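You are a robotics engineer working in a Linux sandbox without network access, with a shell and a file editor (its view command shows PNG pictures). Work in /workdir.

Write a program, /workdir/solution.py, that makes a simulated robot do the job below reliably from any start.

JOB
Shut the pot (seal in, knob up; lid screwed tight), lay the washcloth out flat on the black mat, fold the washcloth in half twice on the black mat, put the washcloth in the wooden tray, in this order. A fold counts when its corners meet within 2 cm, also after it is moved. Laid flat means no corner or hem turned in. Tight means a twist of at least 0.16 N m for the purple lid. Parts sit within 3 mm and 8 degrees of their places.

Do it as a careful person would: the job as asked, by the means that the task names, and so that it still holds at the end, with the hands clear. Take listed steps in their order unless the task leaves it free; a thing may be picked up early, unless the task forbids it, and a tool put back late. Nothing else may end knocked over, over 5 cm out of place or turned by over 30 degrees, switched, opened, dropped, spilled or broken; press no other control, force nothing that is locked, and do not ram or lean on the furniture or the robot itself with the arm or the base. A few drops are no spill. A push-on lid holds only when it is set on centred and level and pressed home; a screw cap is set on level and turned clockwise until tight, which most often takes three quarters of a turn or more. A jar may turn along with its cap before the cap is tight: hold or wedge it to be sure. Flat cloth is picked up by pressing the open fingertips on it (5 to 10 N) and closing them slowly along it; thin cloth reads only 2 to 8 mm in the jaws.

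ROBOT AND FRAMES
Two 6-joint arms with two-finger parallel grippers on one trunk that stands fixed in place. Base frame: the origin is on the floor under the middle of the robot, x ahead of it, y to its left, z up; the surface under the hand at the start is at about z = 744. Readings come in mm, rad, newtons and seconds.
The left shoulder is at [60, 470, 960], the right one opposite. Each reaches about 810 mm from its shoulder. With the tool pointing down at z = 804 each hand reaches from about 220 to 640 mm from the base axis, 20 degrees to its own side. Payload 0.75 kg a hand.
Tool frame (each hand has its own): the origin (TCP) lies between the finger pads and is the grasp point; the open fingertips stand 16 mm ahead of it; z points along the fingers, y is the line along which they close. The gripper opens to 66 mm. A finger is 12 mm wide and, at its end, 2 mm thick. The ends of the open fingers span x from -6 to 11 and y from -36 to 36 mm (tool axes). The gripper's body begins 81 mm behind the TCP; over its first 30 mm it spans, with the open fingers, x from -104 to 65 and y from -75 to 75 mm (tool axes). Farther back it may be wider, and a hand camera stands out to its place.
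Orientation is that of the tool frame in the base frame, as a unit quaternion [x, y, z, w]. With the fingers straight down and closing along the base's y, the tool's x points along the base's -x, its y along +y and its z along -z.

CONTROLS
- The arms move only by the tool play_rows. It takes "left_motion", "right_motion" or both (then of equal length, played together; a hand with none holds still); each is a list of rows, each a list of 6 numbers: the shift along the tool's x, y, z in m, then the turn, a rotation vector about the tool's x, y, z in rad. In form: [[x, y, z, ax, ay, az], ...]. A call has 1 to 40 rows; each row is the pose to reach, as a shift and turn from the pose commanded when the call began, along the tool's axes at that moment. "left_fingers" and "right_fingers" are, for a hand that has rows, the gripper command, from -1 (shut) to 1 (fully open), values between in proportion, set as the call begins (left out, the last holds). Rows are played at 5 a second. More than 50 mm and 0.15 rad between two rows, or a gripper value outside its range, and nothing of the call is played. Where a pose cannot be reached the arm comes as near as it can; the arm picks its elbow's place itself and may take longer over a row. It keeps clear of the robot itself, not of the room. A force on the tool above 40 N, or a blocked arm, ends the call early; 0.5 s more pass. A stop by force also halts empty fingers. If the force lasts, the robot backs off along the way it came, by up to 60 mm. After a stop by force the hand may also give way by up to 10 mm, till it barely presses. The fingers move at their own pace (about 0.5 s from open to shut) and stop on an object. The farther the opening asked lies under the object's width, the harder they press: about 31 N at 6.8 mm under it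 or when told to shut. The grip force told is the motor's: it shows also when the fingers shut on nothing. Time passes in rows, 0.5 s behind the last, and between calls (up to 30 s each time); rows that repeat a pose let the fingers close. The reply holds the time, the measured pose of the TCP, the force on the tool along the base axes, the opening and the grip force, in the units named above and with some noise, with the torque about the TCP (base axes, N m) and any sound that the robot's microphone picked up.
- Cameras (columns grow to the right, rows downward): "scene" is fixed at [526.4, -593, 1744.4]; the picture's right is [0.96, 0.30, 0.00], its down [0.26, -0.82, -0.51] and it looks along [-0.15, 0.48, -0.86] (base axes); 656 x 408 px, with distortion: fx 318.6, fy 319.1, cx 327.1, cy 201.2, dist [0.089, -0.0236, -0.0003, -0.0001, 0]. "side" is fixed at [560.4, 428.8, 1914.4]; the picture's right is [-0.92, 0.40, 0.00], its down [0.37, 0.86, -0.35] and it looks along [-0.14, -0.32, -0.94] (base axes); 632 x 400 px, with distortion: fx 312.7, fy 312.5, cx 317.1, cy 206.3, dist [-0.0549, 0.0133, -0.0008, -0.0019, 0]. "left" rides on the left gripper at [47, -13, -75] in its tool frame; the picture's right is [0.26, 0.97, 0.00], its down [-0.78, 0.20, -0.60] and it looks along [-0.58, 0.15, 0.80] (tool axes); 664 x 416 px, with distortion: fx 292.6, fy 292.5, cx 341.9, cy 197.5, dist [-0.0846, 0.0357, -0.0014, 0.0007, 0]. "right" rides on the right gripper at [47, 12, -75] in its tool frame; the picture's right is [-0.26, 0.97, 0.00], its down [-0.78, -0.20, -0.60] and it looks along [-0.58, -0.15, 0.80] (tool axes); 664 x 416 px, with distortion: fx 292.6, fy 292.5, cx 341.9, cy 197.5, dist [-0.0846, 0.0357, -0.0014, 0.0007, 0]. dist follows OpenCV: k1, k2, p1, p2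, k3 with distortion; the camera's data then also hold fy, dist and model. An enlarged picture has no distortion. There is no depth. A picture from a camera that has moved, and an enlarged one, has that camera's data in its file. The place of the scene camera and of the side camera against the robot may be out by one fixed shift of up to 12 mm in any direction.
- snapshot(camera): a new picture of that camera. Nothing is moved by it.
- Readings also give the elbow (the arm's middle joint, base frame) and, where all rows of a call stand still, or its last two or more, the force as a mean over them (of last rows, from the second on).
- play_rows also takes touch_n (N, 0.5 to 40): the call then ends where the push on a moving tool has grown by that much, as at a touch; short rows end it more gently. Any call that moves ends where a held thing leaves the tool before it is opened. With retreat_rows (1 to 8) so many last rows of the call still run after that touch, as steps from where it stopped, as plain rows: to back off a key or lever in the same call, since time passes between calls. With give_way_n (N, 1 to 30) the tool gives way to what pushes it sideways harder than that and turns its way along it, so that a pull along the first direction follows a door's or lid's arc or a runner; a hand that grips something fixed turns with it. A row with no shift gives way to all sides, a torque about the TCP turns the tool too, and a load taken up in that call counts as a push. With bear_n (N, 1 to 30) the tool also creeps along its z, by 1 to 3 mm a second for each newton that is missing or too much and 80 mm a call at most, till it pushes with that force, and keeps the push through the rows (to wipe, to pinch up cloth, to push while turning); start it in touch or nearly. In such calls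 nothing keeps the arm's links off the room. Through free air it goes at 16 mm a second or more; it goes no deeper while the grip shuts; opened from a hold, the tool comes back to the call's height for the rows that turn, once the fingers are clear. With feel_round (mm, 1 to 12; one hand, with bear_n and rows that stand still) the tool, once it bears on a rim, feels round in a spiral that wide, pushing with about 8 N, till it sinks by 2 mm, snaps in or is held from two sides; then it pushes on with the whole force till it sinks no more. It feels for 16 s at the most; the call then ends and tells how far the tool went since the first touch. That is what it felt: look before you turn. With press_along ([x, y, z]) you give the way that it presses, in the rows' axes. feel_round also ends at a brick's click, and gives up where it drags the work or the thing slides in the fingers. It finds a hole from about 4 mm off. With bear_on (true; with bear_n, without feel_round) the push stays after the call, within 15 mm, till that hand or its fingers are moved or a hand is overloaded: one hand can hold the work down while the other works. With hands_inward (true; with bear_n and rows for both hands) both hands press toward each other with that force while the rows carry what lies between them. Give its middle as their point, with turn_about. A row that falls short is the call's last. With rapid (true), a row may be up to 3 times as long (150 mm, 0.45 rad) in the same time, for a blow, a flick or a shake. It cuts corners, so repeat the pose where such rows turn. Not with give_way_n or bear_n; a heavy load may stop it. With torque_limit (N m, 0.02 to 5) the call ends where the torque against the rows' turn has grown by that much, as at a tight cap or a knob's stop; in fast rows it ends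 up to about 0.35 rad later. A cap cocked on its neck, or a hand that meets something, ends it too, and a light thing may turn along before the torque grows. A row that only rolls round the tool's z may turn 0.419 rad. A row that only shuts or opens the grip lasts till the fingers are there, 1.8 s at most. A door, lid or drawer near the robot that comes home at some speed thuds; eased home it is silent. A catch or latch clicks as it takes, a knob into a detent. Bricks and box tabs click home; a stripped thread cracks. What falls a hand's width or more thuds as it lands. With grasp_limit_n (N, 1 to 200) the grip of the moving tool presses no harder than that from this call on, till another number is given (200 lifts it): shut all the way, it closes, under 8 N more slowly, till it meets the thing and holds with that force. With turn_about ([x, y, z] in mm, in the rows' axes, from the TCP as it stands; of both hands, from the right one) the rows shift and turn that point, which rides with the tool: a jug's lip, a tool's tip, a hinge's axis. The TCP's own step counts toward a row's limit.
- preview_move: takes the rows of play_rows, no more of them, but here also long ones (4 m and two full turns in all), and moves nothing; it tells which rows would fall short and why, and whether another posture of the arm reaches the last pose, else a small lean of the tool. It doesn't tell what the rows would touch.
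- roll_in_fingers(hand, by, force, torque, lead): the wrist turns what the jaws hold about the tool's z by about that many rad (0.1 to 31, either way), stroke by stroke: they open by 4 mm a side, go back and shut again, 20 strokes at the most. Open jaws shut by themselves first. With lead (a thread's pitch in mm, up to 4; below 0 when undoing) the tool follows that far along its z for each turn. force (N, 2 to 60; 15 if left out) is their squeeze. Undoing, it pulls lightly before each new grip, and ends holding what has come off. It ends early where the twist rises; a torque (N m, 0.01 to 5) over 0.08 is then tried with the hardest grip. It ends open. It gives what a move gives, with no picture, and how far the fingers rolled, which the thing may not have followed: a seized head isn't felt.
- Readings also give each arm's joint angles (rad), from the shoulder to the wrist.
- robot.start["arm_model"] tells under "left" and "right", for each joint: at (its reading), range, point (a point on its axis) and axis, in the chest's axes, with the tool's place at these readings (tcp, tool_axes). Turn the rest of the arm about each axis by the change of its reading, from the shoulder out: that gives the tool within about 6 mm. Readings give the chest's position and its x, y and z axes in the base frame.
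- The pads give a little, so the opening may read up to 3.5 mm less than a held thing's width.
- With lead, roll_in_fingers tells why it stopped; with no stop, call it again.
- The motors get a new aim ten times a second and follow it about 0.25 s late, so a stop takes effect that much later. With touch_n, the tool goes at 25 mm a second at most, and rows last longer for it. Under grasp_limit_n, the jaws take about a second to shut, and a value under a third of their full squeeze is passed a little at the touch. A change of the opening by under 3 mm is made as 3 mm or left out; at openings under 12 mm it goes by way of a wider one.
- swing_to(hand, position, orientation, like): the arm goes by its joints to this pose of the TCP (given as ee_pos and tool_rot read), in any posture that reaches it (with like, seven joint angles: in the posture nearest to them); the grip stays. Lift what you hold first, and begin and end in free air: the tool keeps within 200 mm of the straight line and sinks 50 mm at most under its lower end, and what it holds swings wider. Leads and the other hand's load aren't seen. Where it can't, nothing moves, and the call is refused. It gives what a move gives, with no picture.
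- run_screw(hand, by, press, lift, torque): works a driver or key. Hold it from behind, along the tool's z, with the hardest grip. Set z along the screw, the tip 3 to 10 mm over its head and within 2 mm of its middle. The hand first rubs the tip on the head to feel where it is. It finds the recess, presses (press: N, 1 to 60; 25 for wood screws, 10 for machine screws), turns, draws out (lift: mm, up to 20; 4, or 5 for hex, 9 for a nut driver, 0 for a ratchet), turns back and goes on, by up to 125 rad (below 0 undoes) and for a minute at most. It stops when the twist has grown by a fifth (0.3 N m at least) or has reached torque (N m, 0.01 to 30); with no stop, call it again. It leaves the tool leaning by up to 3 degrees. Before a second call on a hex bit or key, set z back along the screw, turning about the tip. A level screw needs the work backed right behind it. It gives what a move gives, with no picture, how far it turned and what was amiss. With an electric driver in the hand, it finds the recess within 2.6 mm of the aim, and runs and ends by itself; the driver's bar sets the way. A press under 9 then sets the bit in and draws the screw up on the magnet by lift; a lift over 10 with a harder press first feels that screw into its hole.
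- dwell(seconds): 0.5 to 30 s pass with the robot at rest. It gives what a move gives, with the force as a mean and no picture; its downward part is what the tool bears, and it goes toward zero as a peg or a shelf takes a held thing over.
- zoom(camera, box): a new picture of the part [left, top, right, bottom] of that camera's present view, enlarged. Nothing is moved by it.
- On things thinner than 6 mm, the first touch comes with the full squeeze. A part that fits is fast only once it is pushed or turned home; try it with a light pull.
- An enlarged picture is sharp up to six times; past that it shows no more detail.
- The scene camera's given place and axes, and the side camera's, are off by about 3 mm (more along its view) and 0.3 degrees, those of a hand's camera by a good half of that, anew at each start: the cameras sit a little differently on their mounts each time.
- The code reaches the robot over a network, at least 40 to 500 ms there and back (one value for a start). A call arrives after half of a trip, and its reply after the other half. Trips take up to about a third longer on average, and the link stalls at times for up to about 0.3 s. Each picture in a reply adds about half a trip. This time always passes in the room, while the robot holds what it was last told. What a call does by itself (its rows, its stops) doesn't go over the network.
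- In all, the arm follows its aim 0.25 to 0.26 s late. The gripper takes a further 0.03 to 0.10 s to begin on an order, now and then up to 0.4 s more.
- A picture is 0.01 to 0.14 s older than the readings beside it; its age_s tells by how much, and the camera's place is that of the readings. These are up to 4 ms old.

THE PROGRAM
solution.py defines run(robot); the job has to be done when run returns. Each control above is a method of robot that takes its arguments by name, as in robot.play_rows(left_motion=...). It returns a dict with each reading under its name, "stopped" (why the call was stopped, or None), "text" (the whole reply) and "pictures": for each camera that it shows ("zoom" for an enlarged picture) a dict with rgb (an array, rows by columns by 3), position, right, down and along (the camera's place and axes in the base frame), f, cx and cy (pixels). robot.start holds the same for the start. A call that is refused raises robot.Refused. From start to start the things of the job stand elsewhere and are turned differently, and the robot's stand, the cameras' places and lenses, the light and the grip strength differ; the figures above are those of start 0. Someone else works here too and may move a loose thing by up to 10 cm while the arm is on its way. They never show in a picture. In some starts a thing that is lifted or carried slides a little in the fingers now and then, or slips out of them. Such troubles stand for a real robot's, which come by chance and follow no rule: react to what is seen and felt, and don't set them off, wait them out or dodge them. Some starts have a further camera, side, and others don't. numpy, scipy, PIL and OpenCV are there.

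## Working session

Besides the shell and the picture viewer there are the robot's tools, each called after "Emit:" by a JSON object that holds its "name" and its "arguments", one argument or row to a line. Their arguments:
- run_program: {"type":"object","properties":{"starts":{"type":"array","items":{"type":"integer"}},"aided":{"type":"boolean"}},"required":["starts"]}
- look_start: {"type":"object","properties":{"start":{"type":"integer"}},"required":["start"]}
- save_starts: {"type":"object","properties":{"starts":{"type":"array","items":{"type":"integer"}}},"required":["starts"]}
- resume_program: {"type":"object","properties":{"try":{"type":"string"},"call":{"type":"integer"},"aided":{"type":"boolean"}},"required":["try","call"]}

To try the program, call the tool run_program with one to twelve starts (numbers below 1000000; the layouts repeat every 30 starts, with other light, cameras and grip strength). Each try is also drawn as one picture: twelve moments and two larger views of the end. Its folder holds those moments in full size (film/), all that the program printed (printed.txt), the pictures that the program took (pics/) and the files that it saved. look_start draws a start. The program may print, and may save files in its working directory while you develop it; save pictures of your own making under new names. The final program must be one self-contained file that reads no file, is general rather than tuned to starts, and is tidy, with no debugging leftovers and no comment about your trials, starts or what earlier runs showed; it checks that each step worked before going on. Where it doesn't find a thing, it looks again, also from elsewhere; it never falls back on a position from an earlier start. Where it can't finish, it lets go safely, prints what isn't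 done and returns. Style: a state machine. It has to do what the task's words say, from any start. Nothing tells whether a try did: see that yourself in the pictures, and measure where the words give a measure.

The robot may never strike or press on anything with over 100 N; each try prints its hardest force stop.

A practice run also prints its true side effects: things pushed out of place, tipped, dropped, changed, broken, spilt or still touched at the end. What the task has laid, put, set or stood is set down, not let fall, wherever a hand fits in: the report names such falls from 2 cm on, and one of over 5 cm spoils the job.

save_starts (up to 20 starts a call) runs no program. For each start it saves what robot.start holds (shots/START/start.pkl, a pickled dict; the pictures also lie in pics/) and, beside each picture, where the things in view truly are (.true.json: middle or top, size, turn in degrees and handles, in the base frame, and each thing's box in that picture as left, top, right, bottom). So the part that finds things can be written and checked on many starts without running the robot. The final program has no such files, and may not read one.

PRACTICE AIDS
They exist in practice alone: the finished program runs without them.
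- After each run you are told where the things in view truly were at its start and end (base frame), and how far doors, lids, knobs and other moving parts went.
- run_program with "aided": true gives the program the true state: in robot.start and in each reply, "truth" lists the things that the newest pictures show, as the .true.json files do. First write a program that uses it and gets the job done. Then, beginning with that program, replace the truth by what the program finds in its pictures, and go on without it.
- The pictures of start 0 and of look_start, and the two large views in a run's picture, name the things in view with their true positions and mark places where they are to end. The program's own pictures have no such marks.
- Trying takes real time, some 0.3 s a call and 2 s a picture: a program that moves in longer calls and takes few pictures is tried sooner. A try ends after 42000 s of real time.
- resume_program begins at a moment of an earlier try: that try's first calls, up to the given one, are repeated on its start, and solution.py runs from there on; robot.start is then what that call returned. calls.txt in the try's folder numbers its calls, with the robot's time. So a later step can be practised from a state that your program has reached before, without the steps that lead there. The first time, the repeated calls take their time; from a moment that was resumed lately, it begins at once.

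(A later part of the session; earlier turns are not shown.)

```bash
cd /workdir && cat src/75_cloth.py
```

```text
class ClothWork:
    """Spreads, folds and stows the cloth."""

    LEFTWARDS = np.pi / 2
    NEARER, RIGHTWARDS = np.array([-1.0, 0.0]), np.array([0.0, -1.0])
    PUSH, BARE_DEPTH, LEAN_APART = 17.0, 3.5, 0.35

    def __init__(self, rig, mat, pot):
        self.rig, self.mat, self.pot = rig, mat, pot
        self.hands = Hands(rig)
        self.left, self.right = self.hands.both
        self.lead, self.helper = self.hands.both
        self.view = self.sheet = self.hem = self.tail = self.tail_place = self.tray = None
        self.hanging = 0.0
        self.tried = []

    def see(self, cameras, centre, half, z=CLOTH_Z):
        """The cloth round centre, as these cameras show it from where they are."""
        plan = Plan(centre, half, 1.0 if np.max(half) < 160 else 1.5)
        box = at_height(plan.xy[::10, ::10].reshape(-1, 2), z)
        view = ClothView(plan, [self.rig.look_at(camera, box) for camera in cameras], z)
        log_cloth(self.rig)  # DEV
        return view

    def watch(self, hands, centre, half, z=CLOTH_Z):
        """The cloth round centre, seen from above by these hands and by the scene camera."""
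        arms = [hand.arm for hand in hands]
        self.rig.move({arm: [lifted(arm, 860), halfway(arm, lifted(arm, 860), watch_pose(arm, centre)),
                             watch_pose(arm, centre)] for arm in arms},
                      speed=200, rest=2, openings={arm: FULL_OPENING for arm in arms})
        view = self.see([arm.name for arm in arms] + ["scene"], centre, half, z)
        if not view.found:
            raise Trouble("the cloth is not where it was")
        return view

    def locate(self):
        """Where the cloth lies, roughly."""
        park(self.rig)
        scene = self.rig.look("scene")
        self.mat = find_mat(scene) or self.mat
        plan = Plan(self.mat.place([30, 0]), [280, 620], 3)
        view = ClothView(plan, [scene])
        for arm, side in ((self.rig.left, 380), (self.rig.right, -380), (self.rig.left, 0)):
            if not view.found:
                self.rig.move({arm: watch_pose(arm, self.mat.place([0, side]))}, speed=200, rest=2)
                view = ClothView(plan, [self.rig.look(arm.name)])
        if not view.found:
            raise Trouble("the cloth was not found")
        return view.middle

    def look(self, centre=None, half=260):
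        centre = self.locate() if centre is None else centre
        hands = [hand for hand in self.hands.both if hand.arm.side * centre[1] > -200]
        self.view = self.watch(hands, centre, half)
        self.sheet = Sheet(self.view)

    def floor(self, spot):
        """The height of what the cloth lies on at this spot, over the mat's."""
        if self.tray is not None and (np.abs(self.tray.local(spot.place)) < TRAY_HALF).all():
            return TRAY_FLOOR_Z - MAT_Z
        on_mat = any(self.mat.holds(spot.place + depth * spot.inward, -3) for depth in (-8, Hand.SCOOP_DEPTH))
        return 0.0 if on_mat else TABLE_Z - MAT_Z

    def look_closely(self, spots, plan, z=CLOTH_Z):
        """Brings each hand over its spot, as plan(hand, spot) tells; returns the spots as they show from there."""
        self.hands.hover({hand: plan(hand, spot) for hand, spot in spots.items()})
        seen = {}
        for hand, spot in spots.items():
            view = self.see([hand.arm.name], spot.place + 20 * spot.inward, 80, z)
            seen[hand] = spot.seen_in(view) if view.found else None
            if seen[hand] is None:
                raise Trouble("from close by the cloth does not look as it did")
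            log("  close look", hand.arm.name, spot.place, seen[hand].place - spot.place, "err", corner_error(self.rig, seen[hand].place))  # DEV
        return seen

    def take(self, spots, plan, z=CLOTH_Z):
        """Pinches each hand's spot as plan(hand, spot) tells, after a close look; returns the spots as seen then."""
        spots, empty = dict(spots), list(spots)
        for _ in range(3):
            spots.update(self.look_closely({hand: spots[hand] for hand in empty}, plan, z))
            self.hands.pinch({hand: plan(hand, spots[hand]) for hand in empty})
            empty = [hand for hand in empty if not hand.holds]
            if not empty:
                return spots
            self.hands.release(empty)
        raise Trouble("the fingers closed on nothing")

    def take_tip(self, hand, corner, way):
        def plan(hand, corner):
            return hand.plan_scoop(corner.tip, self.floor(corner), (way,), Hand.TIP_DEPTH)

        return self.take({hand: corner}, plan)[hand]

    def edges(self):
        """Places to pick the cloth up by. Best is a hem beside a corner: it then hangs with one corner lowest."""
        view, choices = self.view, []
        for corner in view.true_corners:
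            for way, run in zip((1, -1), corner.hems):
                if run >= 54:
                    distance = min(run - 12, 78)
                    choices.append((400 + 50 * corner.score + distance, Edge(corner.view, corner.index + way * distance // 2)))
        for index in range(0, len(view.outline), 8):
            beside = view.along(index, np.arange(-24, 25, 4))
            if view.clear[index] and all(length(corner.place - beside[6]) > 50 for corner in view.corners):
                choices.append((length(beside[6] - view.middle) - 12 * fit_line(beside)[2], Edge(view, index)))
        return [edge for _, edge in sorted(choices, key=lambda choice: -choice[0])
                if length(edge.place - self.pot[:2]) > 75 and all(length(edge.place - p) > 25 for p in self.tried[-3:])]

    def pick_up(self):
        """Takes the cloth by an edge, with the hand that leans least for it, and lifts it clear."""
        def plan(hand, edge):
            return hand.plan_scoop(edge, self.floor(edge), depth=Hand.TIP_DEPTH)

        for edge in self.edges():
            pinches = {hand: plan(hand, edge) for hand in self.hands.both}
            leans = {hand: length(pinch.stance[4:]) for hand, pinch in pinches.items() if pinch is not None}
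            if leans:
                break
        else:
            raise Trouble("the cloth is out of reach")
        self.tried.append(edge.place)
        self.lead, self.helper = self.hands.both[::1 if min(leans, key=leans.get) is self.left else -1]
        park(self.rig, [self.helper.arm])
        self.take({self.lead: edge}, plan)
        self.hands.carry([self.hands.raised([self.lead], 60),
                          {self.lead: stance(self.view.middle, 400, self.lead.stance[3])}], 180)

    def trail(self):
        """Lets the cloth hang and drags it over the mat, so that its lowest corner trails flat before the other hand.

        Returns whether it hung long enough to be stretched between that corner and the hand."""
        hand, eye, side = self.lead, self.helper.arm, self.lead.arm.side
        x, y = self.mat.centre
        place = np.array([x - 110, y / 2 + side * 60])
        self.hands.carry([{hand: stance(place, 450, hand.arm.azimuth(place))}], 180)
        self.rig.move({eye: aim_pose(eye, eye.shoulder + [230, side * 40, -10], hand.place - 260 * UP)}, speed=200, rest=2)
        self.hanging = hanging = hanging_length(self.rig.look(eye.name), hand.place)
        log("HANG", hand.arm.name, self.hanging, hang_truth(self.rig, hand.place))  # DEV
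        if hanging < 120:
            raise Trouble("the cloth does not hang from the hand")
        park(self.rig, [eye])
        self.tail_place = np.array([np.clip(x - 140, 350, 420), np.clip(-side * 60, y - 110, y + 110)])
        way = heading(side * np.arcsin(min((170 + side * (y - self.tail_place[1])) / 360, 0.7)))

        def dragged(distance, z):
            return {hand: stance(self.tail_place + distance * way, z, hand.stance[3])}

        self.hands.carry([dragged(-130, hanging + 30)], 180, rest=3)
        self.hands.carry([dragged(10, hanging - 45), dragged(hanging - 50, 90), dragged(hanging - 10, 20)])
        return hanging > 285

    def stretch(self):
        """Takes the trailing corner too and drags the cloth sideways on, so that a neighbouring corner trails."""
        head, hands = self.lead.place[:2], self.hands
        view = self.watch([self.helper], 0.8 * self.tail_place + 0.2 * head, 190)
        ends = [corner for corner in view.true_corners + view.corners
                if length(corner.place - head) > np.linalg.norm(view.outline - head, axis=1).max() - 20]
        if not ends:
            raise Trouble("no corner trails")
        self.tail = self.take_tip(self.helper, ends[0], -self.lead.arm.side)
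        span = self.left.stance[:2] - self.right.stance[:2]
        width, turned = max(length(span), self.hanging - 20), self.LEFTWARDS - bearing(span)
        yaws = {hand: hand.stance[3] + turned for hand in hands.both}
        x, y = np.clip(self.mat.centre[0] - 220, 265, 330), self.mat.centre[1] - 5

        def dragged(distance, z):
            return {hand: stance([x + distance, y + hand.arm.side * width / 2], z, yaw) for hand, yaw in yaws.items()}

        hands.carry([hands.raised(yaws, 180), dragged(0, 280)], rest=4)
        hands.carry([dragged(120, 185), dragged(300, 70), dragged(340, 20)])
        hands.release([self.lead])

    def take_neighbour(self):
        """Takes the corner that now trails; the stripes tell which hem joins it to the one that is held."""
        held, side = self.helper.place[:2], self.lead.arm.side
        view = self.watch([self.lead], held + [-170, side * 150], 200)
        corners = [corner for corner in view.true_corners + view.corners
                   if 220 < length(corner.place - held) < 310 and (corner.legs @ unit(held - corner.place)).max() > 0.85]
        if not corners:
            raise Trouble("no second corner trails")
        corner = min(corners, key=lambda corner: corner.place[0] - 60 * corner.score)
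        corner = self.take_tip(self.lead, corner, -side)
        leg = corner.leg_along(held - corner.place)
        tail_leg = self.tail.striped if leg == corner.striped else 1 - self.tail.striped
        self.hem = Hem({self.lead: corner, self.helper: self.tail},
                       {self.lead: corner.legs[leg], self.helper: self.tail.legs[tail_leg]})

    def take_hem(self):
        """Takes a hem of a cloth that lies nearly open, beside its best two corners; False if none is within reach."""
        def way(hand, corner):
            return corner.leg_along(hand.arm.side * (b.place - a.place))

        def plan(hand, corner):
            spot = corner.beside(way(hand, corner))
            turn_of_hand = -np.sign(across(hand.arm.side * (b.place - a.place)) @ corner.inward)
            return hand.plan_scoop(spot, self.floor(spot), (turn_of_hand,))

        corners = self.sheet.corners if self.sheet.measures(CLOTH_SIDE, CLOTH_SIDE, 25, 20, 25) else self.view.true_corners
        pairs = [(a, b) for a in corners for b in corners
                 if 235 < length(a.place - b.place) < CLOTH_SIDE + 20 and a.place[1] > b.place[1] + 100]
        for a, b in sorted(pairs, key=lambda pair: sum(max(c.gap, 6) - c.place[0] / 1000 for c in pair)):
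            if plan(self.left, a) is not None and plan(self.right, b) is not None:
                taken = self.take({self.left: a, self.right: b}, plan)
                self.hem = Hem(taken, {hand: corner.legs[way(hand, corner)] for hand, corner in taken.items()})
                return True
        return False

    @property
    def flat_place(self):
        """Where the middle of the open cloth is to lie: on the mat, and within both hands' reach."""
        return np.maximum(self.mat.centre - 45, [470, 0])

    def lay(self):
        """Lets the cloth hang by its hem and draws it flat over the mat, towards the robot."""
        hem, (x, y) = self.hem, self.flat_place
        near = x - CLOTH_SIDE / 2 + Hand.SCOOP_DEPTH
        far = min(near + 370, 745)

        def at(x, z, flips=Hem.HANGING):
            return hem.stances(np.array([x, y]), z, self.LEFTWARDS, flips)

        self.hands.carry([self.hands.raised(self.hands.both, 120), at(x, 310), at(far, 320)], rest=5)
        show_hands(self.rig, "hem", 200)  # DEV
        self.hands.carry([at(far - 10, 280), at(far - 80, 235), at(near + 50, 55, hem.trailing()),
                          at(near, 8, hem.trailing())], 130)
        self.hands.lay_corners(self.NEARER)
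        self.look(self.flat_place, 210)

    @property
    def lies_flat(self):
        """Whether the cloth lies open on the mat, square to the robot, with no corner or hem turned in."""
        return (self.sheet.measures(CLOTH_SIDE, CLOTH_SIDE, 13, 12, 8) and abs(self.sheet.turn) < 0.3
                and self.lies_on_mat and length(self.sheet.middle - self.flat_place) < 75)

    @property
    def lies_on_mat(self):
        return all(self.mat.holds(place, -3) for place in self.sheet.places)

    @property
    def lies_halved(self):
        return self.sheet.measures(CLOTH_SIDE / 2, CLOTH_SIDE, 12, 10, 12) and abs(self.sheet.turn) < 0.3

    @property
    def lies_quartered(self):
        return self.sheet.measures(CLOTH_SIDE / 2, CLOTH_SIDE / 2, 18, 14, 14)

    def lay_fold(self, end, way):
        """Lifts the ridge that both hands hold, so that the halves hang together, and draws them along way to end."""
        hands, run = self.hands, 195
        span = self.left.stance[:2] - self.right.stance[:2]
        turned = wrap(bearing(way) - np.pi / 2 - bearing(span), np.pi)
        axis, first = heading(bearing(span) + turned), {hand: hand.stance for hand in hands.both}

        def at(back, z):
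            return {hand: stance(end - back * way + hand.arm.side * length(span) / 2 * axis, z, start[3] + turned, start[4:])
                    for hand, start in first.items()}

        hands.carry([hands.raised(first, 60), hands.raised(first, 175), at(run, 175)], 120, rest=4)
        show_hands(self.rig, "hang", 130); rel(self.rig, "hang")  # DEV
        hands.carry([at(run - 10, 135), at(run - 60, 98), at(45, 42), at(0, 14)], 100, rest=2)
        hands.release(hands.both)

    def fold_once(self):
        """Pinches up the middle of both side hems and lays the fold towards the robot."""
        sheet = self.sheet
        rel(self.rig, "flat")  # DEV
        self.take({self.left: Spot.between(sheet.far_left, sheet.near_left),
                   self.right: Spot.between(sheet.near_right, sheet.far_right)},
                  lambda hand, spot: hand.plan_ridge(spot, 12, 1.5, 1))
        end = np.array([max(self.mat.centre[0] - 185, 345), 45.0])
        self.lay_fold(end, self.NEARER)
        self.look(end - 60 * self.NEARER, [140, 210])
        rel(self.rig, "fold1"); shots(self.rig, "fold1", self.sheet.places)  # DEV
        if not (self.lies_halved and self.lies_on_mat):
            raise Trouble("the first fold is not neat")

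    def fold_twice(self):
        """Pinches up the middle of both long sides and lays the fold towards the tray.

        At the open side the fingers get only the layer that they touch, so the top one is pushed back to bare a strip
        of the lower one. The right hand, nearer the robot, leans back to make room for the left."""
        def plan(hand, spot):
            if hand is left:
                return hand.plan_ridge(spot, self.BARE_DEPTH, 3, -1, 0.15)
            return hand.plan_ridge(spot, 7, 3, 1, length(pushing.stance[4:]) + self.LEAN_APART)

        sheet, left, right = self.sheet, self.left, self.right
        spots = self.look_closely({left: Spot.between(sheet.far_right, sheet.far_left)}, plan, CLOTH_Z + 2)
        pushing = left.plan_ridge(spots[left], 12, 3, -1, 0.15)
        self.hands.push(left, pushing, self.PUSH)
        spots[right] = Spot.between(sheet.near_left, sheet.near_right)
        spots = self.look_closely(spots, plan, CLOTH_Z + 1)
        rel(self.rig, "pushed"); shots(self.rig, "pushed", [spots[left].place])  # DEV
        self.hands.pinch({hand: plan(hand, spot) for hand, spot in spots.items()})
        rel(self.rig, "pinched")  # DEV
        corner = sheet.far_right
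        inward = unit(sheet.far_left.place - corner.place)
        view = self.see(["scene"], corner.place + 30 * corner.inward, 80, CLOTH_Z + 2)
        log("  END MOVED", view.found and (SheetCorner(view, -corner.inward).place - corner.place) @ inward)  # DEV
        end = np.array([sheet.middle[0], -25.0])
        self.lay_fold(end, self.RIGHTWARDS)
        self.look(end - 60 * self.RIGHTWARDS, 150)
        rel(self.rig, "fold2"); shots(self.rig, "fold2", self.sheet.places)  # DEV
        if not (self.lies_quartered and self.lies_on_mat):
            raise Trouble("the second fold is not neat")

    def find_tray(self):
        pictures = [self.rig.look("scene")]
        if self.right.pinch is None:
            arm = self.rig.right
            self.rig.move({arm: watch_pose(arm, self.mat.place([20, -380]))}, speed=200, rest=2)
            pictures.append(self.rig.look(arm.name))
        return find_tray(pictures, self.mat)

    def stow(self):
        """Takes the second fold by its middle and draws the cloth, low, over the rim and into the tray."""
        hand, hands, sheet = self.right, self.hands, self.sheet
        park(self.rig, [self.rig.left])
        self.tray = self.find_tray()
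        if self.tray is None:
            raise Trouble("the tray was not found")
        self.take({hand: Spot.between(sheet.near_right, sheet.far_right)},
                  lambda hand, spot: hand.plan_clamp(spot, 9), CLOTH_Z + 6)
        rel(self.rig, "clamped")  # DEV
        first = hand.stance

        def at(distance, z):
            return {hand: stance(self.tray.place([along, -distance]), z, self.tray.yaw)}

        hands.carry([{hand: first + [0, -5, 15, 0, 0, 0]}, {hand: first + [0, -40, 41, 0, 0, 0]}], 80)
        tray = self.find_tray()
        if tray is not None and length(tray.centre - self.tray.centre) > 20:
            self.tray = tray
        along = np.clip(self.tray.local(first[:2])[0], -55, 55)
        hands.carry([at(-200, 50), at(-50, 50), at(30, 40), at(62, 16)], 90, rest=2)
        hands.release([hand])

    def check_stowed(self):
        self.view = self.watch([self.right], self.tray.centre, 190, TRAY_FLOOR_Z + 4)
        self.sheet = Sheet(self.view)
        self.tray = self.find_tray() or self.tray
        if not (np.abs(self.tray.local(self.sheet.places)) < TRAY_HALF + 8).all():
            raise Trouble("the cloth does not lie within the tray")
        rel(self.rig, "stowed"); shots(self.rig, "stowed", self.sheet.places)  # DEV
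        if not self.lies_quartered:
            raise Trouble("the folds have come apart")
```

```bash
cd /workdir && cat src/90_main.py; cat exp/n6.py; cat mk build
```

```text
class Job:
    """The state machine. Each state does one step, checks it and returns the next state."""

    STEPS = ("shut the pot", "lay the washcloth flat", "fold the washcloth twice", "put the washcloth in the tray")
    # For each state: how often it may be entered, and the state to go on with after trouble in it.
    STATES = {
        "survey": (3, "survey"),
        "look_into_pot": (10, "look_into_pot"),
        "insert_seal": (5, "look_into_pot"),
        "press_seal": (4, "look_into_pot"),
        "set_lid_on": (5, "set_lid_on"),
        "turn_lid": (10, "turn_lid"),
        "find_cloth": (20, "find_cloth"),
        "judge_cloth": (40, "find_cloth"),
        "trail": (16, "find_cloth"),
        "stretch": (12, "find_cloth"),
        "lay": (12, "find_cloth"),
        "fold_once": (6, "find_cloth"),
        "fold_twice": (5, "find_cloth"),
        "stow": (4, "find_cloth"),
    }

    def __init__(self, robot):
        self.rig = Rig(robot)
        self.pot = self.cloth = None
        self.entered = dict.fromkeys(self.STATES, 0)
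        self.steps_done = 0
        self.lid_turned = 0.0
        self.mends = 0

    def run(self, state="survey"):
        while state is not None and self.entered[state] < self.STATES[state][0]:
            enter_state(self, state)  # DEV
            self.entered[state] += 1
            try:
                state = getattr(self, state)()
            except Trouble as trouble:
                print(f"{state}: {trouble}")
                note_trouble(self, state, trouble)  # DEV
                self.let_go()
                state = self.STATES[state][1]
        self.let_go()
        park(self.rig)
        left = self.STEPS[self.steps_done:]
        print("Not done: " + "; ".join(left) if left else "Done.")

    def let_go(self):
        """Sets down what the hands hold."""
        try:
            if self.cloth is not None:
                self.cloth.hands.set_down(self.cloth.mat)
            elif self.pot is not None:
                self.pot.put_back()
        except Trouble as trouble:
            print(f"letting go: {trouble}")

    def survey(self):
        rig = self.rig
        mat = find_mat(rig.first["scene"])
        if mat is None:
            park(rig)
            mat = find_mat(rig.look("scene"))
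        if mat is None:
            raise Trouble("the mat was not found")
        note_mat(rig, mat)  # DEV
        if not calibrate_arms(rig, mat):
            raise Trouble("the hands' cameras do not agree on the mat")
        park(rig)
        walls = table_ends([rig.first["scene"], rig.look("scene")], mat) + [5, 22]
        log("walls", walls - mat.centre)  # DEV
        for arm in rig.arms:
            arm.walls = walls
        self.pot = PotWork(rig, mat)
        if PARAMS.get("skip_pot"): return skip_pot(self)  # DEV
        return "look_into_pot"

    def look_into_pot(self):
        empty = self.pot.find_open_pot()
        self.pot.make_room()
        return "insert_seal" if empty else "press_seal"

    def insert_seal(self):
        self.pot.insert_seal()
        return "look_into_pot"

    def press_seal(self):
        self.pot.press_seal()
        return "set_lid_on"

    def set_lid_on(self):
        self.pot.pot = self.pot.hover(POT, self.pot.pot)
        self.pot.set_lid_on()
        return "turn_lid"

    def turn_lid(self):
        turned, resisted = self.pot.turn_lid()
        self.lid_turned += turned
        if not resisted or self.lid_turned < 1.5 * np.pi:
            return "turn_lid"
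        self.steps_done = 1
        self.cloth = ClothWork(self.rig, self.pot.mat, self.pot.hover(CAPPED_POT, self.pot.pot))
        return "find_cloth"

    def find_cloth(self):
        self.steps_done = 1
        self.cloth.look()
        return "judge_cloth"

    def judge_cloth(self):
        """Picks the least that will get the cloth flat; two mends in a row that fail mean starting afresh."""
        cloth = self.cloth
        if cloth.lies_flat:
            self.steps_done = 2
            return "fold_once"
        self.mends += 1
        if self.mends <= 4 and cloth.view.area > 0.6 * CLOTH_SIDE ** 2 and cloth.take_hem():
            return "lay"
        return "trail"

    def trail(self):
        self.mends = 0
        self.cloth.pick_up()
        if self.cloth.trail():
            return "stretch"
        self.let_go()
        return "find_cloth"

    def stretch(self):
        self.cloth.stretch()
        self.cloth.take_neighbour()
        return "lay"

    def lay(self):
        self.cloth.lay()
        return "judge_cloth"

    def fold_once(self):
        self.mends = 0
        self.cloth.fold_once()
        return "fold_twice"

    def fold_twice(self):
        self.cloth.fold_twice()
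        self.steps_done = 3
        return "stow"

    def stow(self):
        self.cloth.stow()
        self.cloth.check_stowed()
        self.steps_done = 4
        return None


def run(robot):
    return dev_run(robot)  # DEV
    Job(robot).run()
F = dict(pull=18, pd=38, push=0, ld=6, rd=0.5, rt=0.1, roll=0.4, stow=0, fwd=16, rz=2.5, back=-0.2, press=6)
def lowest_nip(tilt): return np.array([2.5 + 7 * np.clip(tilt / 0.25, -1.0, 1.0), 0.0, FINGER_TIP])
def snap(rig, name, centre, half=110):
    box = np.array([[centre[0] + a * half, centre[1] + b * half * .6, z] for a in (-1, 1) for b in (-1, 1) for z in (744, 800)])
    dump(name, rig.look_at('scene', box).rgb); rel(rig, name)
def experiment(job):
    self = job.cloth; rig = job.rig; hands = self.hands
    sheet, left, right = self.sheet, self.left, self.right
    rel(rig, 'start')
    edge, spine = Spot.between(sheet.far_right, sheet.far_left), Spot.between(sheet.near_left, sheet.near_right)
    def plan(hand, spot):
        if hand is left:
            return hand.plan_ridge(spot, F['ld'], 2, -1, 0.15)
        for tilt in np.arange(F['rt'], 0.8, 0.03):
            p = Pinch(stance(spot.place + F['rd'] * spot.inward, F['rz'], bearing(spot.inward) + np.pi, tilt * spot.inward), 44.0, spot.inward, F['fwd'] * spot.inward, F['press'])
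            p.nip = lowest_nip(0.0)
            if hand.arm.reaches(p.pose, hand.arm.STRETCH + 15): return p
    if F['push']:
        hands.push(left, left.plan_ridge(edge, F['pd'], 3, -1, 0.15), F['push'])
    else:
        pull = plan(right, Spot(spine.place + F['pd'] * spine.inward, spine.inward)); pull.draw = np.zeros(3); pull.inward = -spine.inward
        hands.hover({right: pull}); hands.push(right, pull, F['pull'])
        rig.move({right.arm: right.arm.pose.shifted([-50, -70, 50])})
    edge = self.look_closely({left: edge}, plan, CLOTH_Z + 1)[left]
    snap(rig, 'pushed', edge.place, 70)
    hands.pinch({left: plan(left, edge)}); rel(rig, 'L pinched')
    hands.carry([{left: np.r_[left.stance[:2], 8, left.stance[3], F['back'], -F['roll'] - 0.1]}], 80); rel(rig, 'L leant')
    self.take({right: spine}, plan, CLOTH_Z + 4); rel(rig, 'R pinched')
    l, r = left.stance.copy(), right.stance.copy(); span = length(l[:2] - r[:2]); log('span', span)
    l[4] = 0.1; r[5] += F['roll']
    if F.get('span'): r[:2] = l[:2] - F['span'] * spine.inward
    def at(s, z, dx=0.0): return np.r_[s[:2] + dx * spine.inward, z, s[3:]]
    hands.carry([{left: at(l, 40), right: at(r, 40)}], 80)
    hands.raised = lambda hs, by: {h: at(h.stance, by) for h in hs}
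    end = np.array([sheet.middle[0], -25.0])
    self.lay_fold(end, self.RIGHTWARDS)
    self.look(end - 60 * self.RIGHTWARDS, 150)
    rel(rig, "fold2"); shots(rig, "fold2", self.sheet.places)
    if F['stow']: self.stow(); self.check_stowed()
#!/bin/bash
# dev build: mk 'key=value, ...' [extra files]
cd /workdir; P="$1"; shift
(cat src/10_geometry.py src/dev.py src/[2-9]*.py "$@"; echo "PARAMS.update(dict($P))  # DEV") > solution.py; python3 -m py_compile solution.py
#!/bin/bash
# final build
cd /workdir; cat src/[1-9]*.py | grep -v '# DEV$' > solution.py; python3 -m py_compile solution.py; wc -l solution.py
```

```bash
cd /workdir && cat src/10_geometry.py src/30_arm.py
```

```text
"""Shut the pot, spread the washcloth on the mat, fold it twice and lay it in the tray.

Lengths are in mm and angles in rad. Places are in the base frame as the scene camera
shows it; each arm is calibrated into that frame by looking at the mat.
"""
from copy import copy
from itertools import chain

import cv2
import numpy as np
from scipy.spatial.transform import Rotation

LEFT, RIGHT = "left", "right"
UP = np.array([0.0, 0.0, 1.0])

MAT_Z = 744.0
TABLE_Z = 740.0
MAT_HALF = np.array([210.0, 215.0])

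FINGER_TIP = 16.0
FULL_OPENING = 66.0


class Trouble(Exception):
    """A step did not work."""


def unit(v):
    v = np.asarray(v, float)
    return v / (np.linalg.norm(v, axis=-1, keepdims=True) + 1e-12)


def length(v):
    return float(np.linalg.norm(v))


def turn(rotation_vector):
    return cv2.Rodrigues(np.asarray(rotation_vector, float))[0]


def rotation_vector(matrix):
    return Rotation.from_matrix(matrix).as_rotvec()


def heading(angle):
    return np.array([np.cos(angle), np.sin(angle)])


def bearing(v):
    return float(np.arctan2(v[1], v[0]))


def across(v):
    return np.stack([-v[..., 1], v[..., 0]], axis=-1)


def wrap(angle, period=2 * np.pi):
    return (angle + period / 2) % period - period / 2


def at_height(xy, z):
    xy = np.asarray(xy, float)[..., :2]
    return np.concatenate([xy, np.broadcast_to(z, xy.shape[:-1])[..., None]], axis=-1)


def tool_axes(yaw, tilt=0.0, towards=None):
    """Fingers down, the camera looking along yaw; the tips then swung out by tilt."""
    towards = yaw if towards is None else towards
    swing = turn(tilt * np.array([np.sin(towards), -np.cos(towards), 0.0]))
    return swing @ turn(yaw * UP) @ np.diag([-1.0, 1.0, -1.0])


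def tilt_of(axes):
    return float(np.arccos(np.clip(-axes[2, 2], -1, 1)))


def lowest_nip(tilt):
    """Where the fingertips meet the table, in the tool frame: at their lower corner if the hand leans."""
    return np.array([2.5 + 7 * min(tilt / 0.25, 1.0), 0.0, FINGER_TIP])


class Pose:
    def __init__(self, p, R):
        self.p = np.array(p, float)
        self.R = np.array(R, float)

    def __matmul__(self, other):
        return Pose(self.p + self.R @ other.p, self.R @ other.R)

    def inverse(self):
        return Pose(-self.R.T @ self.p, self.R.T)

    def shifted(self, shift):
        return Pose(self.p + shift, self.R)

    def twisted(self, twist):
        """Turned about its own origin by twist[:3] and shifted by twist[3:], in base axes."""
        return Pose(self.p + twist[3:], turn(twist[:3]) @ self.R)

    def twist_to(self, other):
        return np.r_[rotation_vector(other.R @ self.R.T), other.p - self.p]

    @property
    def tip(self):
        return self.p + FINGER_TIP * self.R[:, 2]

    @staticmethod
    def with_tip(tip, R):
        return Pose(np.asarray(tip, float) - FINGER_TIP * R[:, 2], R)


class Arm:
    """One arm: its geometry, its calibration and the play that friction gives its joints."""

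    PLAY = np.array([1.2, 10.5, 6.5, 0.8, 3.2, 2.4]) / 1000
    STIFFNESS = np.array([72, 265, 227, 47, 78, 12]) * 1000.0
    # Joint offsets, sag, shoulder shift, link lengths, and the camera mount's turn and shift.
    SPREAD = np.r_[0.02, 0.015, 0.015, 0.06, 0.06, 0.08, [0.008] * 3, 10, 10, 5, 2.5, 2.5, [0.005] * 3, [1.5] * 3]
    STRETCH = 575.0
    BODY = np.array([[x, y, z] for x, y in ((-104, -35), (-104, 35), (65, -40), (65, 40), (0, -75), (0, 75))
                     for z in (-81, -140)], float)

    def __init__(self, name, start):
        model = start["arm_model"][name]
        points = np.array(model["point"], float)
        self.name = name
        self.side = 1.0 if name == LEFT else -1.0
        self.shoulder = np.array(start["chest position"]) + points[1]
        self.upper, self.fore = length(points[3] - points[1]), length(points[5] - points[3])
        self.hand = length(model["tcp"] - points[5])
        self.calibration = np.zeros(len(self.SPREAD))
        self.lag = np.zeros(6)
        self.strain = np.zeros(6)
        self.fingers = None
        self.walls = np.full(2, np.inf)
        self.read(start)
        self.mount = self.reading.inverse() @ Picture(start["pictures"][name]).pose

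    def read(self, reply):
        rotation = Rotation.from_quat(reply[self.name + "_tool_rot"]).as_matrix()
        self.reading = Pose(reply[self.name + "_ee_pos"], rotation)
        self.opening = reply[self.name + "_opening"]
        self.force = np.array(reply.get(self.name + "_mean force", reply[self.name + "_force"]))
        self.moment = np.array(reply[self.name + "_moment"])

    @property
    def pose(self):
        return self.true_pose(self.reading)

    def wrist(self, pose):
        return pose.p - self.hand * pose.R[:, 2]

    def joints(self, pose):
        """The six joint axes, and a point on each, with the tool at this pose."""
        wrist = self.wrist(pose)
        span = wrist - self.shoulder
        pitch = unit([-span[1], span[0], 0.0])
        distance = min(length(span), self.upper + self.fore - 1)
        bend = np.arccos((self.upper ** 2 + distance ** 2 - self.fore ** 2) / (2 * self.upper * distance))
        elbow = self.shoulder + self.upper * turn(-bend * pitch) @ unit(span)
        forearm = unit(wrist - elbow)
        axes = np.array([UP, pitch, pitch, forearm, unit(np.cross(forearm, pose.R[:, 2])), pose.R[:, 2]])
        return axes, np.array([self.shoulder, self.shoulder, elbow, wrist, wrist, wrist])

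    def jacobian(self, pose):
        axes, points = self.joints(pose)
        return np.hstack([axes, np.cross(axes, pose.p - points)]).T

    def true_pose(self, reading, calibration=None, joints=None):
        x = self.calibration if calibration is None else calibration
        axes, points = joints or self.joints(reading)
        load = (points[3] + reading.p) / 2
        levers = (np.cross(load - points, -UP) * axes).sum(axis=1) / 400
        angles = x[:6] + np.array([0, x[6], x[7], x[8], x[8], 0]) * levers
        p, R = reading.p, reading.R
        for axis, point, angle in zip(axes[::-1], points[::-1], angles[::-1]):
            joint = turn(axis * angle)
            p, R = point + joint @ (p - point), joint @ R
        return Pose(p + x[9:12] + x[12] * unit(points[2] - points[1]) + x[13] * axes[3], R)

    def reading_for(self, pose, rounds=3):
        reading = pose
        for _ in range(rounds):
            reading = reading @ self.true_pose(reading).inverse() @ pose
        return reading

    def true_mount(self, calibration=None):
        x = self.calibration if calibration is None else calibration
        return self.mount.twisted(x[14:20])

    def place_picture(self, picture):
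        """Gives a picture from this hand its calibrated pose."""
        if not hasattr(picture, "reading"):
            picture.reading = picture.pose @ self.mount.inverse()
        picture.tool = self.true_pose(picture.reading)
        picture.pose = picture.tool @ self.true_mount()

    def calibrate(self, pictures, mat, reaches):
        """Fits the calibration to the mat's edges; returns how many edge points agree."""
        joints = [self.joints(picture.reading) for picture in pictures]
        for reach in reaches:
            matches = [mat.match_edge(picture, reach) for picture in pictures]

            def misses(x):
                mount = self.true_mount(x)
                return np.concatenate([match.misses(self.true_pose(match.picture.reading, x, j) @ mount)
                                       for match, j in zip(matches, joints)])

            self.calibration = robust_fit(misses, self.SPREAD, self.calibration, max(1.5, reach / 8), rounds=3)
            for picture in pictures:
                self.place_picture(picture)
        errors = np.abs(misses(self.calibration))
        log("calibrate", self.name, len(errors), (errors < 1.5).sum(), np.median(errors).round(2), np.degrees(self.calibration[:9]), self.calibration[9:14], np.degrees(self.calibration[14:17]), self.calibration[17:])  # DEV
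        return int((errors < 1.5).sum())

    def reaches(self, pose, stretch=STRETCH):
        body = pose.p + self.BODY @ pose.R.T
        if (length(self.wrist(pose) - self.shoulder) > stretch + 40
                or (body[:, :2] > self.walls - 8).any() or body[:, 2].min() < MAT_Z + 15):
            return False
        reading = self.reading_for(pose, 1)
        axes, points = self.joints(reading)
        span = points[3] - self.shoulder
        roll = np.arccos(np.clip(axes[4] @ reading.R[:, 1], -1, 1))
        bend = np.arccos(axes[3] @ axes[5])
        return (length(span) < stretch and length(span[:2]) > 120
                and points[2, 2] - self.shoulder[2] > 0.185 * self.upper
                and 0.3 < bend < 2.05 and roll < 2.8 and axes[4] @ axes[1] > 0.3)

    def balls(self):
        """Centres and radii of balls that fill the arm as it stands."""
        pose = self.pose
        points = self.joints(pose)[1]
        chain = [(points[1], 70), (points[2], 65), (points[3], 60), (pose.p - 120 * pose.R[:, 2], 105),
                 (pose.p - 45 * pose.R[:, 2], 55), (pose.tip, 8 + self.opening / 2)]
        return [(a + (b - a) * t, r + (s - r) * t)
                for (a, r), (b, s) in zip(chain, chain[1:]) for t in np.linspace(0, 1, 8)]

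    def azimuth(self, point):
        return bearing(np.asarray(point)[:2] - self.shoulder[:2])

    def roll(self, pose):
        """The hand's yaw, were it not leaning, from the arm's own heading."""
        upright = turn(tilt_of(pose.R) * unit(np.cross(pose.R[:, 2], -UP))) @ pose.R
        return wrap(bearing(-upright[:, 0]) - self.azimuth(pose.p))

    def pushing(self, pose, force):
        """The pose to aim at for the soft joints to push with this force at the fingertips of pose."""
        jacobian = self.jacobian(pose)
        torques = jacobian.T @ np.r_[np.cross(pose.tip - pose.p, force), force]
        return pose.twisted(jacobian @ (torques / self.STIFFNESS))

    @property
    def aim(self):
        """Where the hand would be if it touched nothing."""
        return self.true_pose(self.reading.twisted(self.strain))

    @property
    def command(self):
        """What the motors were last told, as a reading."""
        free = self.reading.twisted(self.strain)
        return free.twisted(self.jacobian(free) @ self.lag)

    def rows(self, poses):
        """Rows that lead through these poses, with each joint's play taken up, and the play that is left."""
        previous, command = self.reading.twisted(self.strain), self.command
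        lag, rows = self.lag, [np.zeros(6)]
        for pose in poses:
            reading = self.reading_for(pose)
            jacobian = self.jacobian(reading)
            change = np.linalg.lstsq(jacobian, previous.twist_to(reading), rcond=None)[0]
            lag = np.clip(lag + change * self.PLAY / 0.0006, -self.PLAY, self.PLAY)
            row = command.inverse() @ reading.twisted(jacobian @ lag)
            spin = rotation_vector(row.R)
            spin += 2 * np.pi * unit(spin) * np.round((rows[-1][3:] - spin) @ unit(spin) / (2 * np.pi))
            step = np.r_[row.p / 1000, spin] - rows[-1]
            rows.append(rows[-1] + step / max(1, length(step[:3]) / 0.049, length(step[3:]) / 0.147))
            previous = reading
        return np.round(rows[1:], 5).tolist(), lag


class Rig:
    """The robot: calibrated moves and pictures."""

    def __init__(self, robot):
        self.robot = robot
        self.left, self.right = Arm(LEFT, robot.start), Arm(RIGHT, robot.start)
        self.arms = (self.left, self.right)
        self.first = {name: Picture(data) for name, data in robot.start["pictures"].items()}
        self.fixed = {name: picture.pose for name, picture in self.first.items() if name not in (LEFT, RIGHT)}
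        self.reply = robot.start

    def other(self, arm):
        return self.right if arm is self.left else self.left

    def call(self, control, **arguments):
        try:
            self.reply = getattr(self.robot, control)(**arguments)
        except self.robot.Refused as refusal:
            raise Trouble(f"{control} was refused: {refusal}") from refusal
        note_reply(control, arguments, self.reply)  # DEV
        if LEFT + "_ee_pos" in self.reply:
            for arm in self.arms:
                arm.read(self.reply)
        return self.reply

    def play(self, paths, openings=None, touching=False, **options):
        """Plays a pose a row for each arm in paths; returns why it stopped early, if it did."""
        count = max(len(path) for path in paths.values())
        for first in range(0, count, 40):
            arguments, lags, ends = dict(options), {}, {}
            for arm, path in paths.items():
                poses = (path + path[-1:] * (count - len(path)))[first:first + 40]
                arguments[arm.name + "_motion"], lags[arm] = arm.rows(poses)
                ends[arm] = arm.reading_for(poses[-1])
                if openings and arm in openings:
                    arguments[arm.name + "_fingers"] = float(np.clip(2 * openings[arm] / FULL_OPENING - 1, -1, 1))
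            reply = self.call("play_rows", **arguments)
            stopped = reply["stopped"] or next((key for key in reply if "out of reach" in key), None)
            for arm in paths:
                note_lag(arm, lags[arm], ends[arm], paths[arm], touching or stopped)  # DEV
                if not stopped:
                    arm.lag, arm.strain = lags[arm], touching * arm.reading.twist_to(ends[arm])
                elif "row's line" in stopped:
                    arm.lag = lags[arm]
                else:
                    arm.lag, arm.strain = np.zeros(6), np.zeros(6)
            if stopped:
                return stopped
        return None

    def move(self, goals, speed=170.0, rest=0, **options):
        """Leads each arm in straight legs through its goal or list of goals, all in step."""
        legs = {arm: [arm.aim] + (goal if isinstance(goal, list) else [goal]) for arm, goal in goals.items()}
        count = max(len(stops) for stops in legs.values())
        paths = {arm: [] for arm in goals}
        for k in range(1, count):
            starts = {arm: stops[min(k - 1, len(stops) - 1)] for arm, stops in legs.items()}
            twists = {arm: starts[arm].twist_to(stops[min(k, len(stops) - 1)]) for arm, stops in legs.items()}
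            rows = max(max(length(t[3:]) / (speed / 5), length(t[:3]) / 0.12) for t in twists.values())
            rows = max(1, int(np.ceil(rows)))
            for arm in goals:
                paths[arm] += [starts[arm].twisted(twists[arm] * i / rows) for i in range(1, rows + 1)]
        return self.play({arm: path + path[-1:] * rest for arm, path in paths.items()}, **options)

    def settle(self, arm, pose, tolerance=1.2, **options):
        """Moves the hand to pose and corrects what it falls short by."""
        for _ in range(3):
            stopped = self.move({arm: pose}, rest=2, **options)
            log("   settle", arm.pose.twist_to(pose)[3:], np.degrees(arm.pose.twist_to(pose)[:3]))  # DEV
            if stopped or length(arm.pose.p - pose.p) < tolerance:
                break
        return stopped

    def press(self, arm, pose, force):
        """Presses down on what the hand meets at pose, till about that force is read."""
        asked = 0.4 * force
        for _ in range(6):
            stopped = self.move({arm: arm.pushing(pose, -asked * UP)}, speed=40, rest=2, touching=True)
            log("   press", asked, arm.force, pose.twist_to(arm.pose)[3:])  # DEV
            if stopped or force - arm.force[2] < 2.0:
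                break
            asked += 0.55 * (force - arm.force[2])
        return stopped

    def ease(self, arms):
        """Takes the push off without moving the hands."""
        motions = {}
        for arm in arms:
            row = arm.command.inverse() @ arm.reading
            whole = np.r_[row.p / 1000, rotation_vector(row.R)]
            motions[arm.name + "_motion"] = [(whole * share).tolist() for share in (0.25, 0.5, 0.75, 1.0)]
            arm.lag, arm.strain = np.zeros(6), np.zeros(6)
        self.call("play_rows", **motions)

    def shut(self, arms, force=200, rows=3):
        """Shuts the fingers where they stand."""
        aims = {arm: arm.reading.twisted(arm.strain) for arm in arms}
        self.still(arms, rows, {arm: 0 for arm in arms}, grasp_limit_n=force)
        for arm in arms:
            arm.strain = arm.reading.twist_to(aims[arm])

    def still(self, arms, rows=1, openings=None, **options):
        """Rows that stand still, to work the fingers or to bear on something."""
        for arm in arms:
            options[arm.name + "_motion"] = [[0.0] * 6] * rows
            if openings and arm in openings:
                options[arm.name + "_fingers"] = float(np.clip(2 * openings[arm] / FULL_OPENING - 1, -1, 1))
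        return self.call("play_rows", **options)["stopped"]

    def look(self, camera, box=None):
        """A picture, enlarged if a box is given, with its calibrated pose."""
        if box is None:
            data = self.call("snapshot", camera=camera)["pictures"][camera]
        else:
            data = self.call("zoom", camera=camera, box=[int(round(v)) for v in box])["pictures"]["zoom"]
        picture = Picture(data, self.first[camera].table_colour)
        if camera in self.fixed:
            picture.pose = self.fixed[camera]
        else:
            getattr(self, camera).place_picture(picture)
        self.mark_hidden(camera, picture)
        note_picture(camera, picture)  # DEV
        return picture

    def mark_hidden(self, camera, picture):
        """Marks the pixels in which the robot itself shows."""
        picture.hidden = np.zeros(picture.rgb.shape[:2], np.float32)
        for arm in self.arms:
            if arm.name != camera:
                for centre, radius in arm.balls():
                    depth = (centre - picture.pose.p) @ picture.pose.R[:, 2]
                    if depth > radius:
                        pixel = picture.project(centre).astype(int).tolist()
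                        cv2.circle(picture.hidden, pixel, int(picture.focal[0] * radius / depth), 1.0, -1)
            elif arm.fingers is not None:
                pixels = np.indices(picture.size).T
                whole = self.first[camera].project(picture.pose.p + picture.rays(pixels), picture.pose)
                picture.hidden = np.fmax(picture.hidden, picture.sample(whole, arm.fingers))

    def look_at(self, camera, points):
        """The part of a camera's view that holds these points, enlarged."""
        first = self.first[camera]
        if camera in self.fixed:
            pose = self.fixed[camera]
        else:
            pose = getattr(self, camera).pose @ getattr(self, camera).true_mount()
        pixels = np.clip(first.project(points, pose), 0, first.size)
        low, high = pixels.min(axis=0), pixels.max(axis=0)
        if (high - low).min() < 12:
            return self.look(camera)
        return self.look(camera, np.r_[low, high])
```

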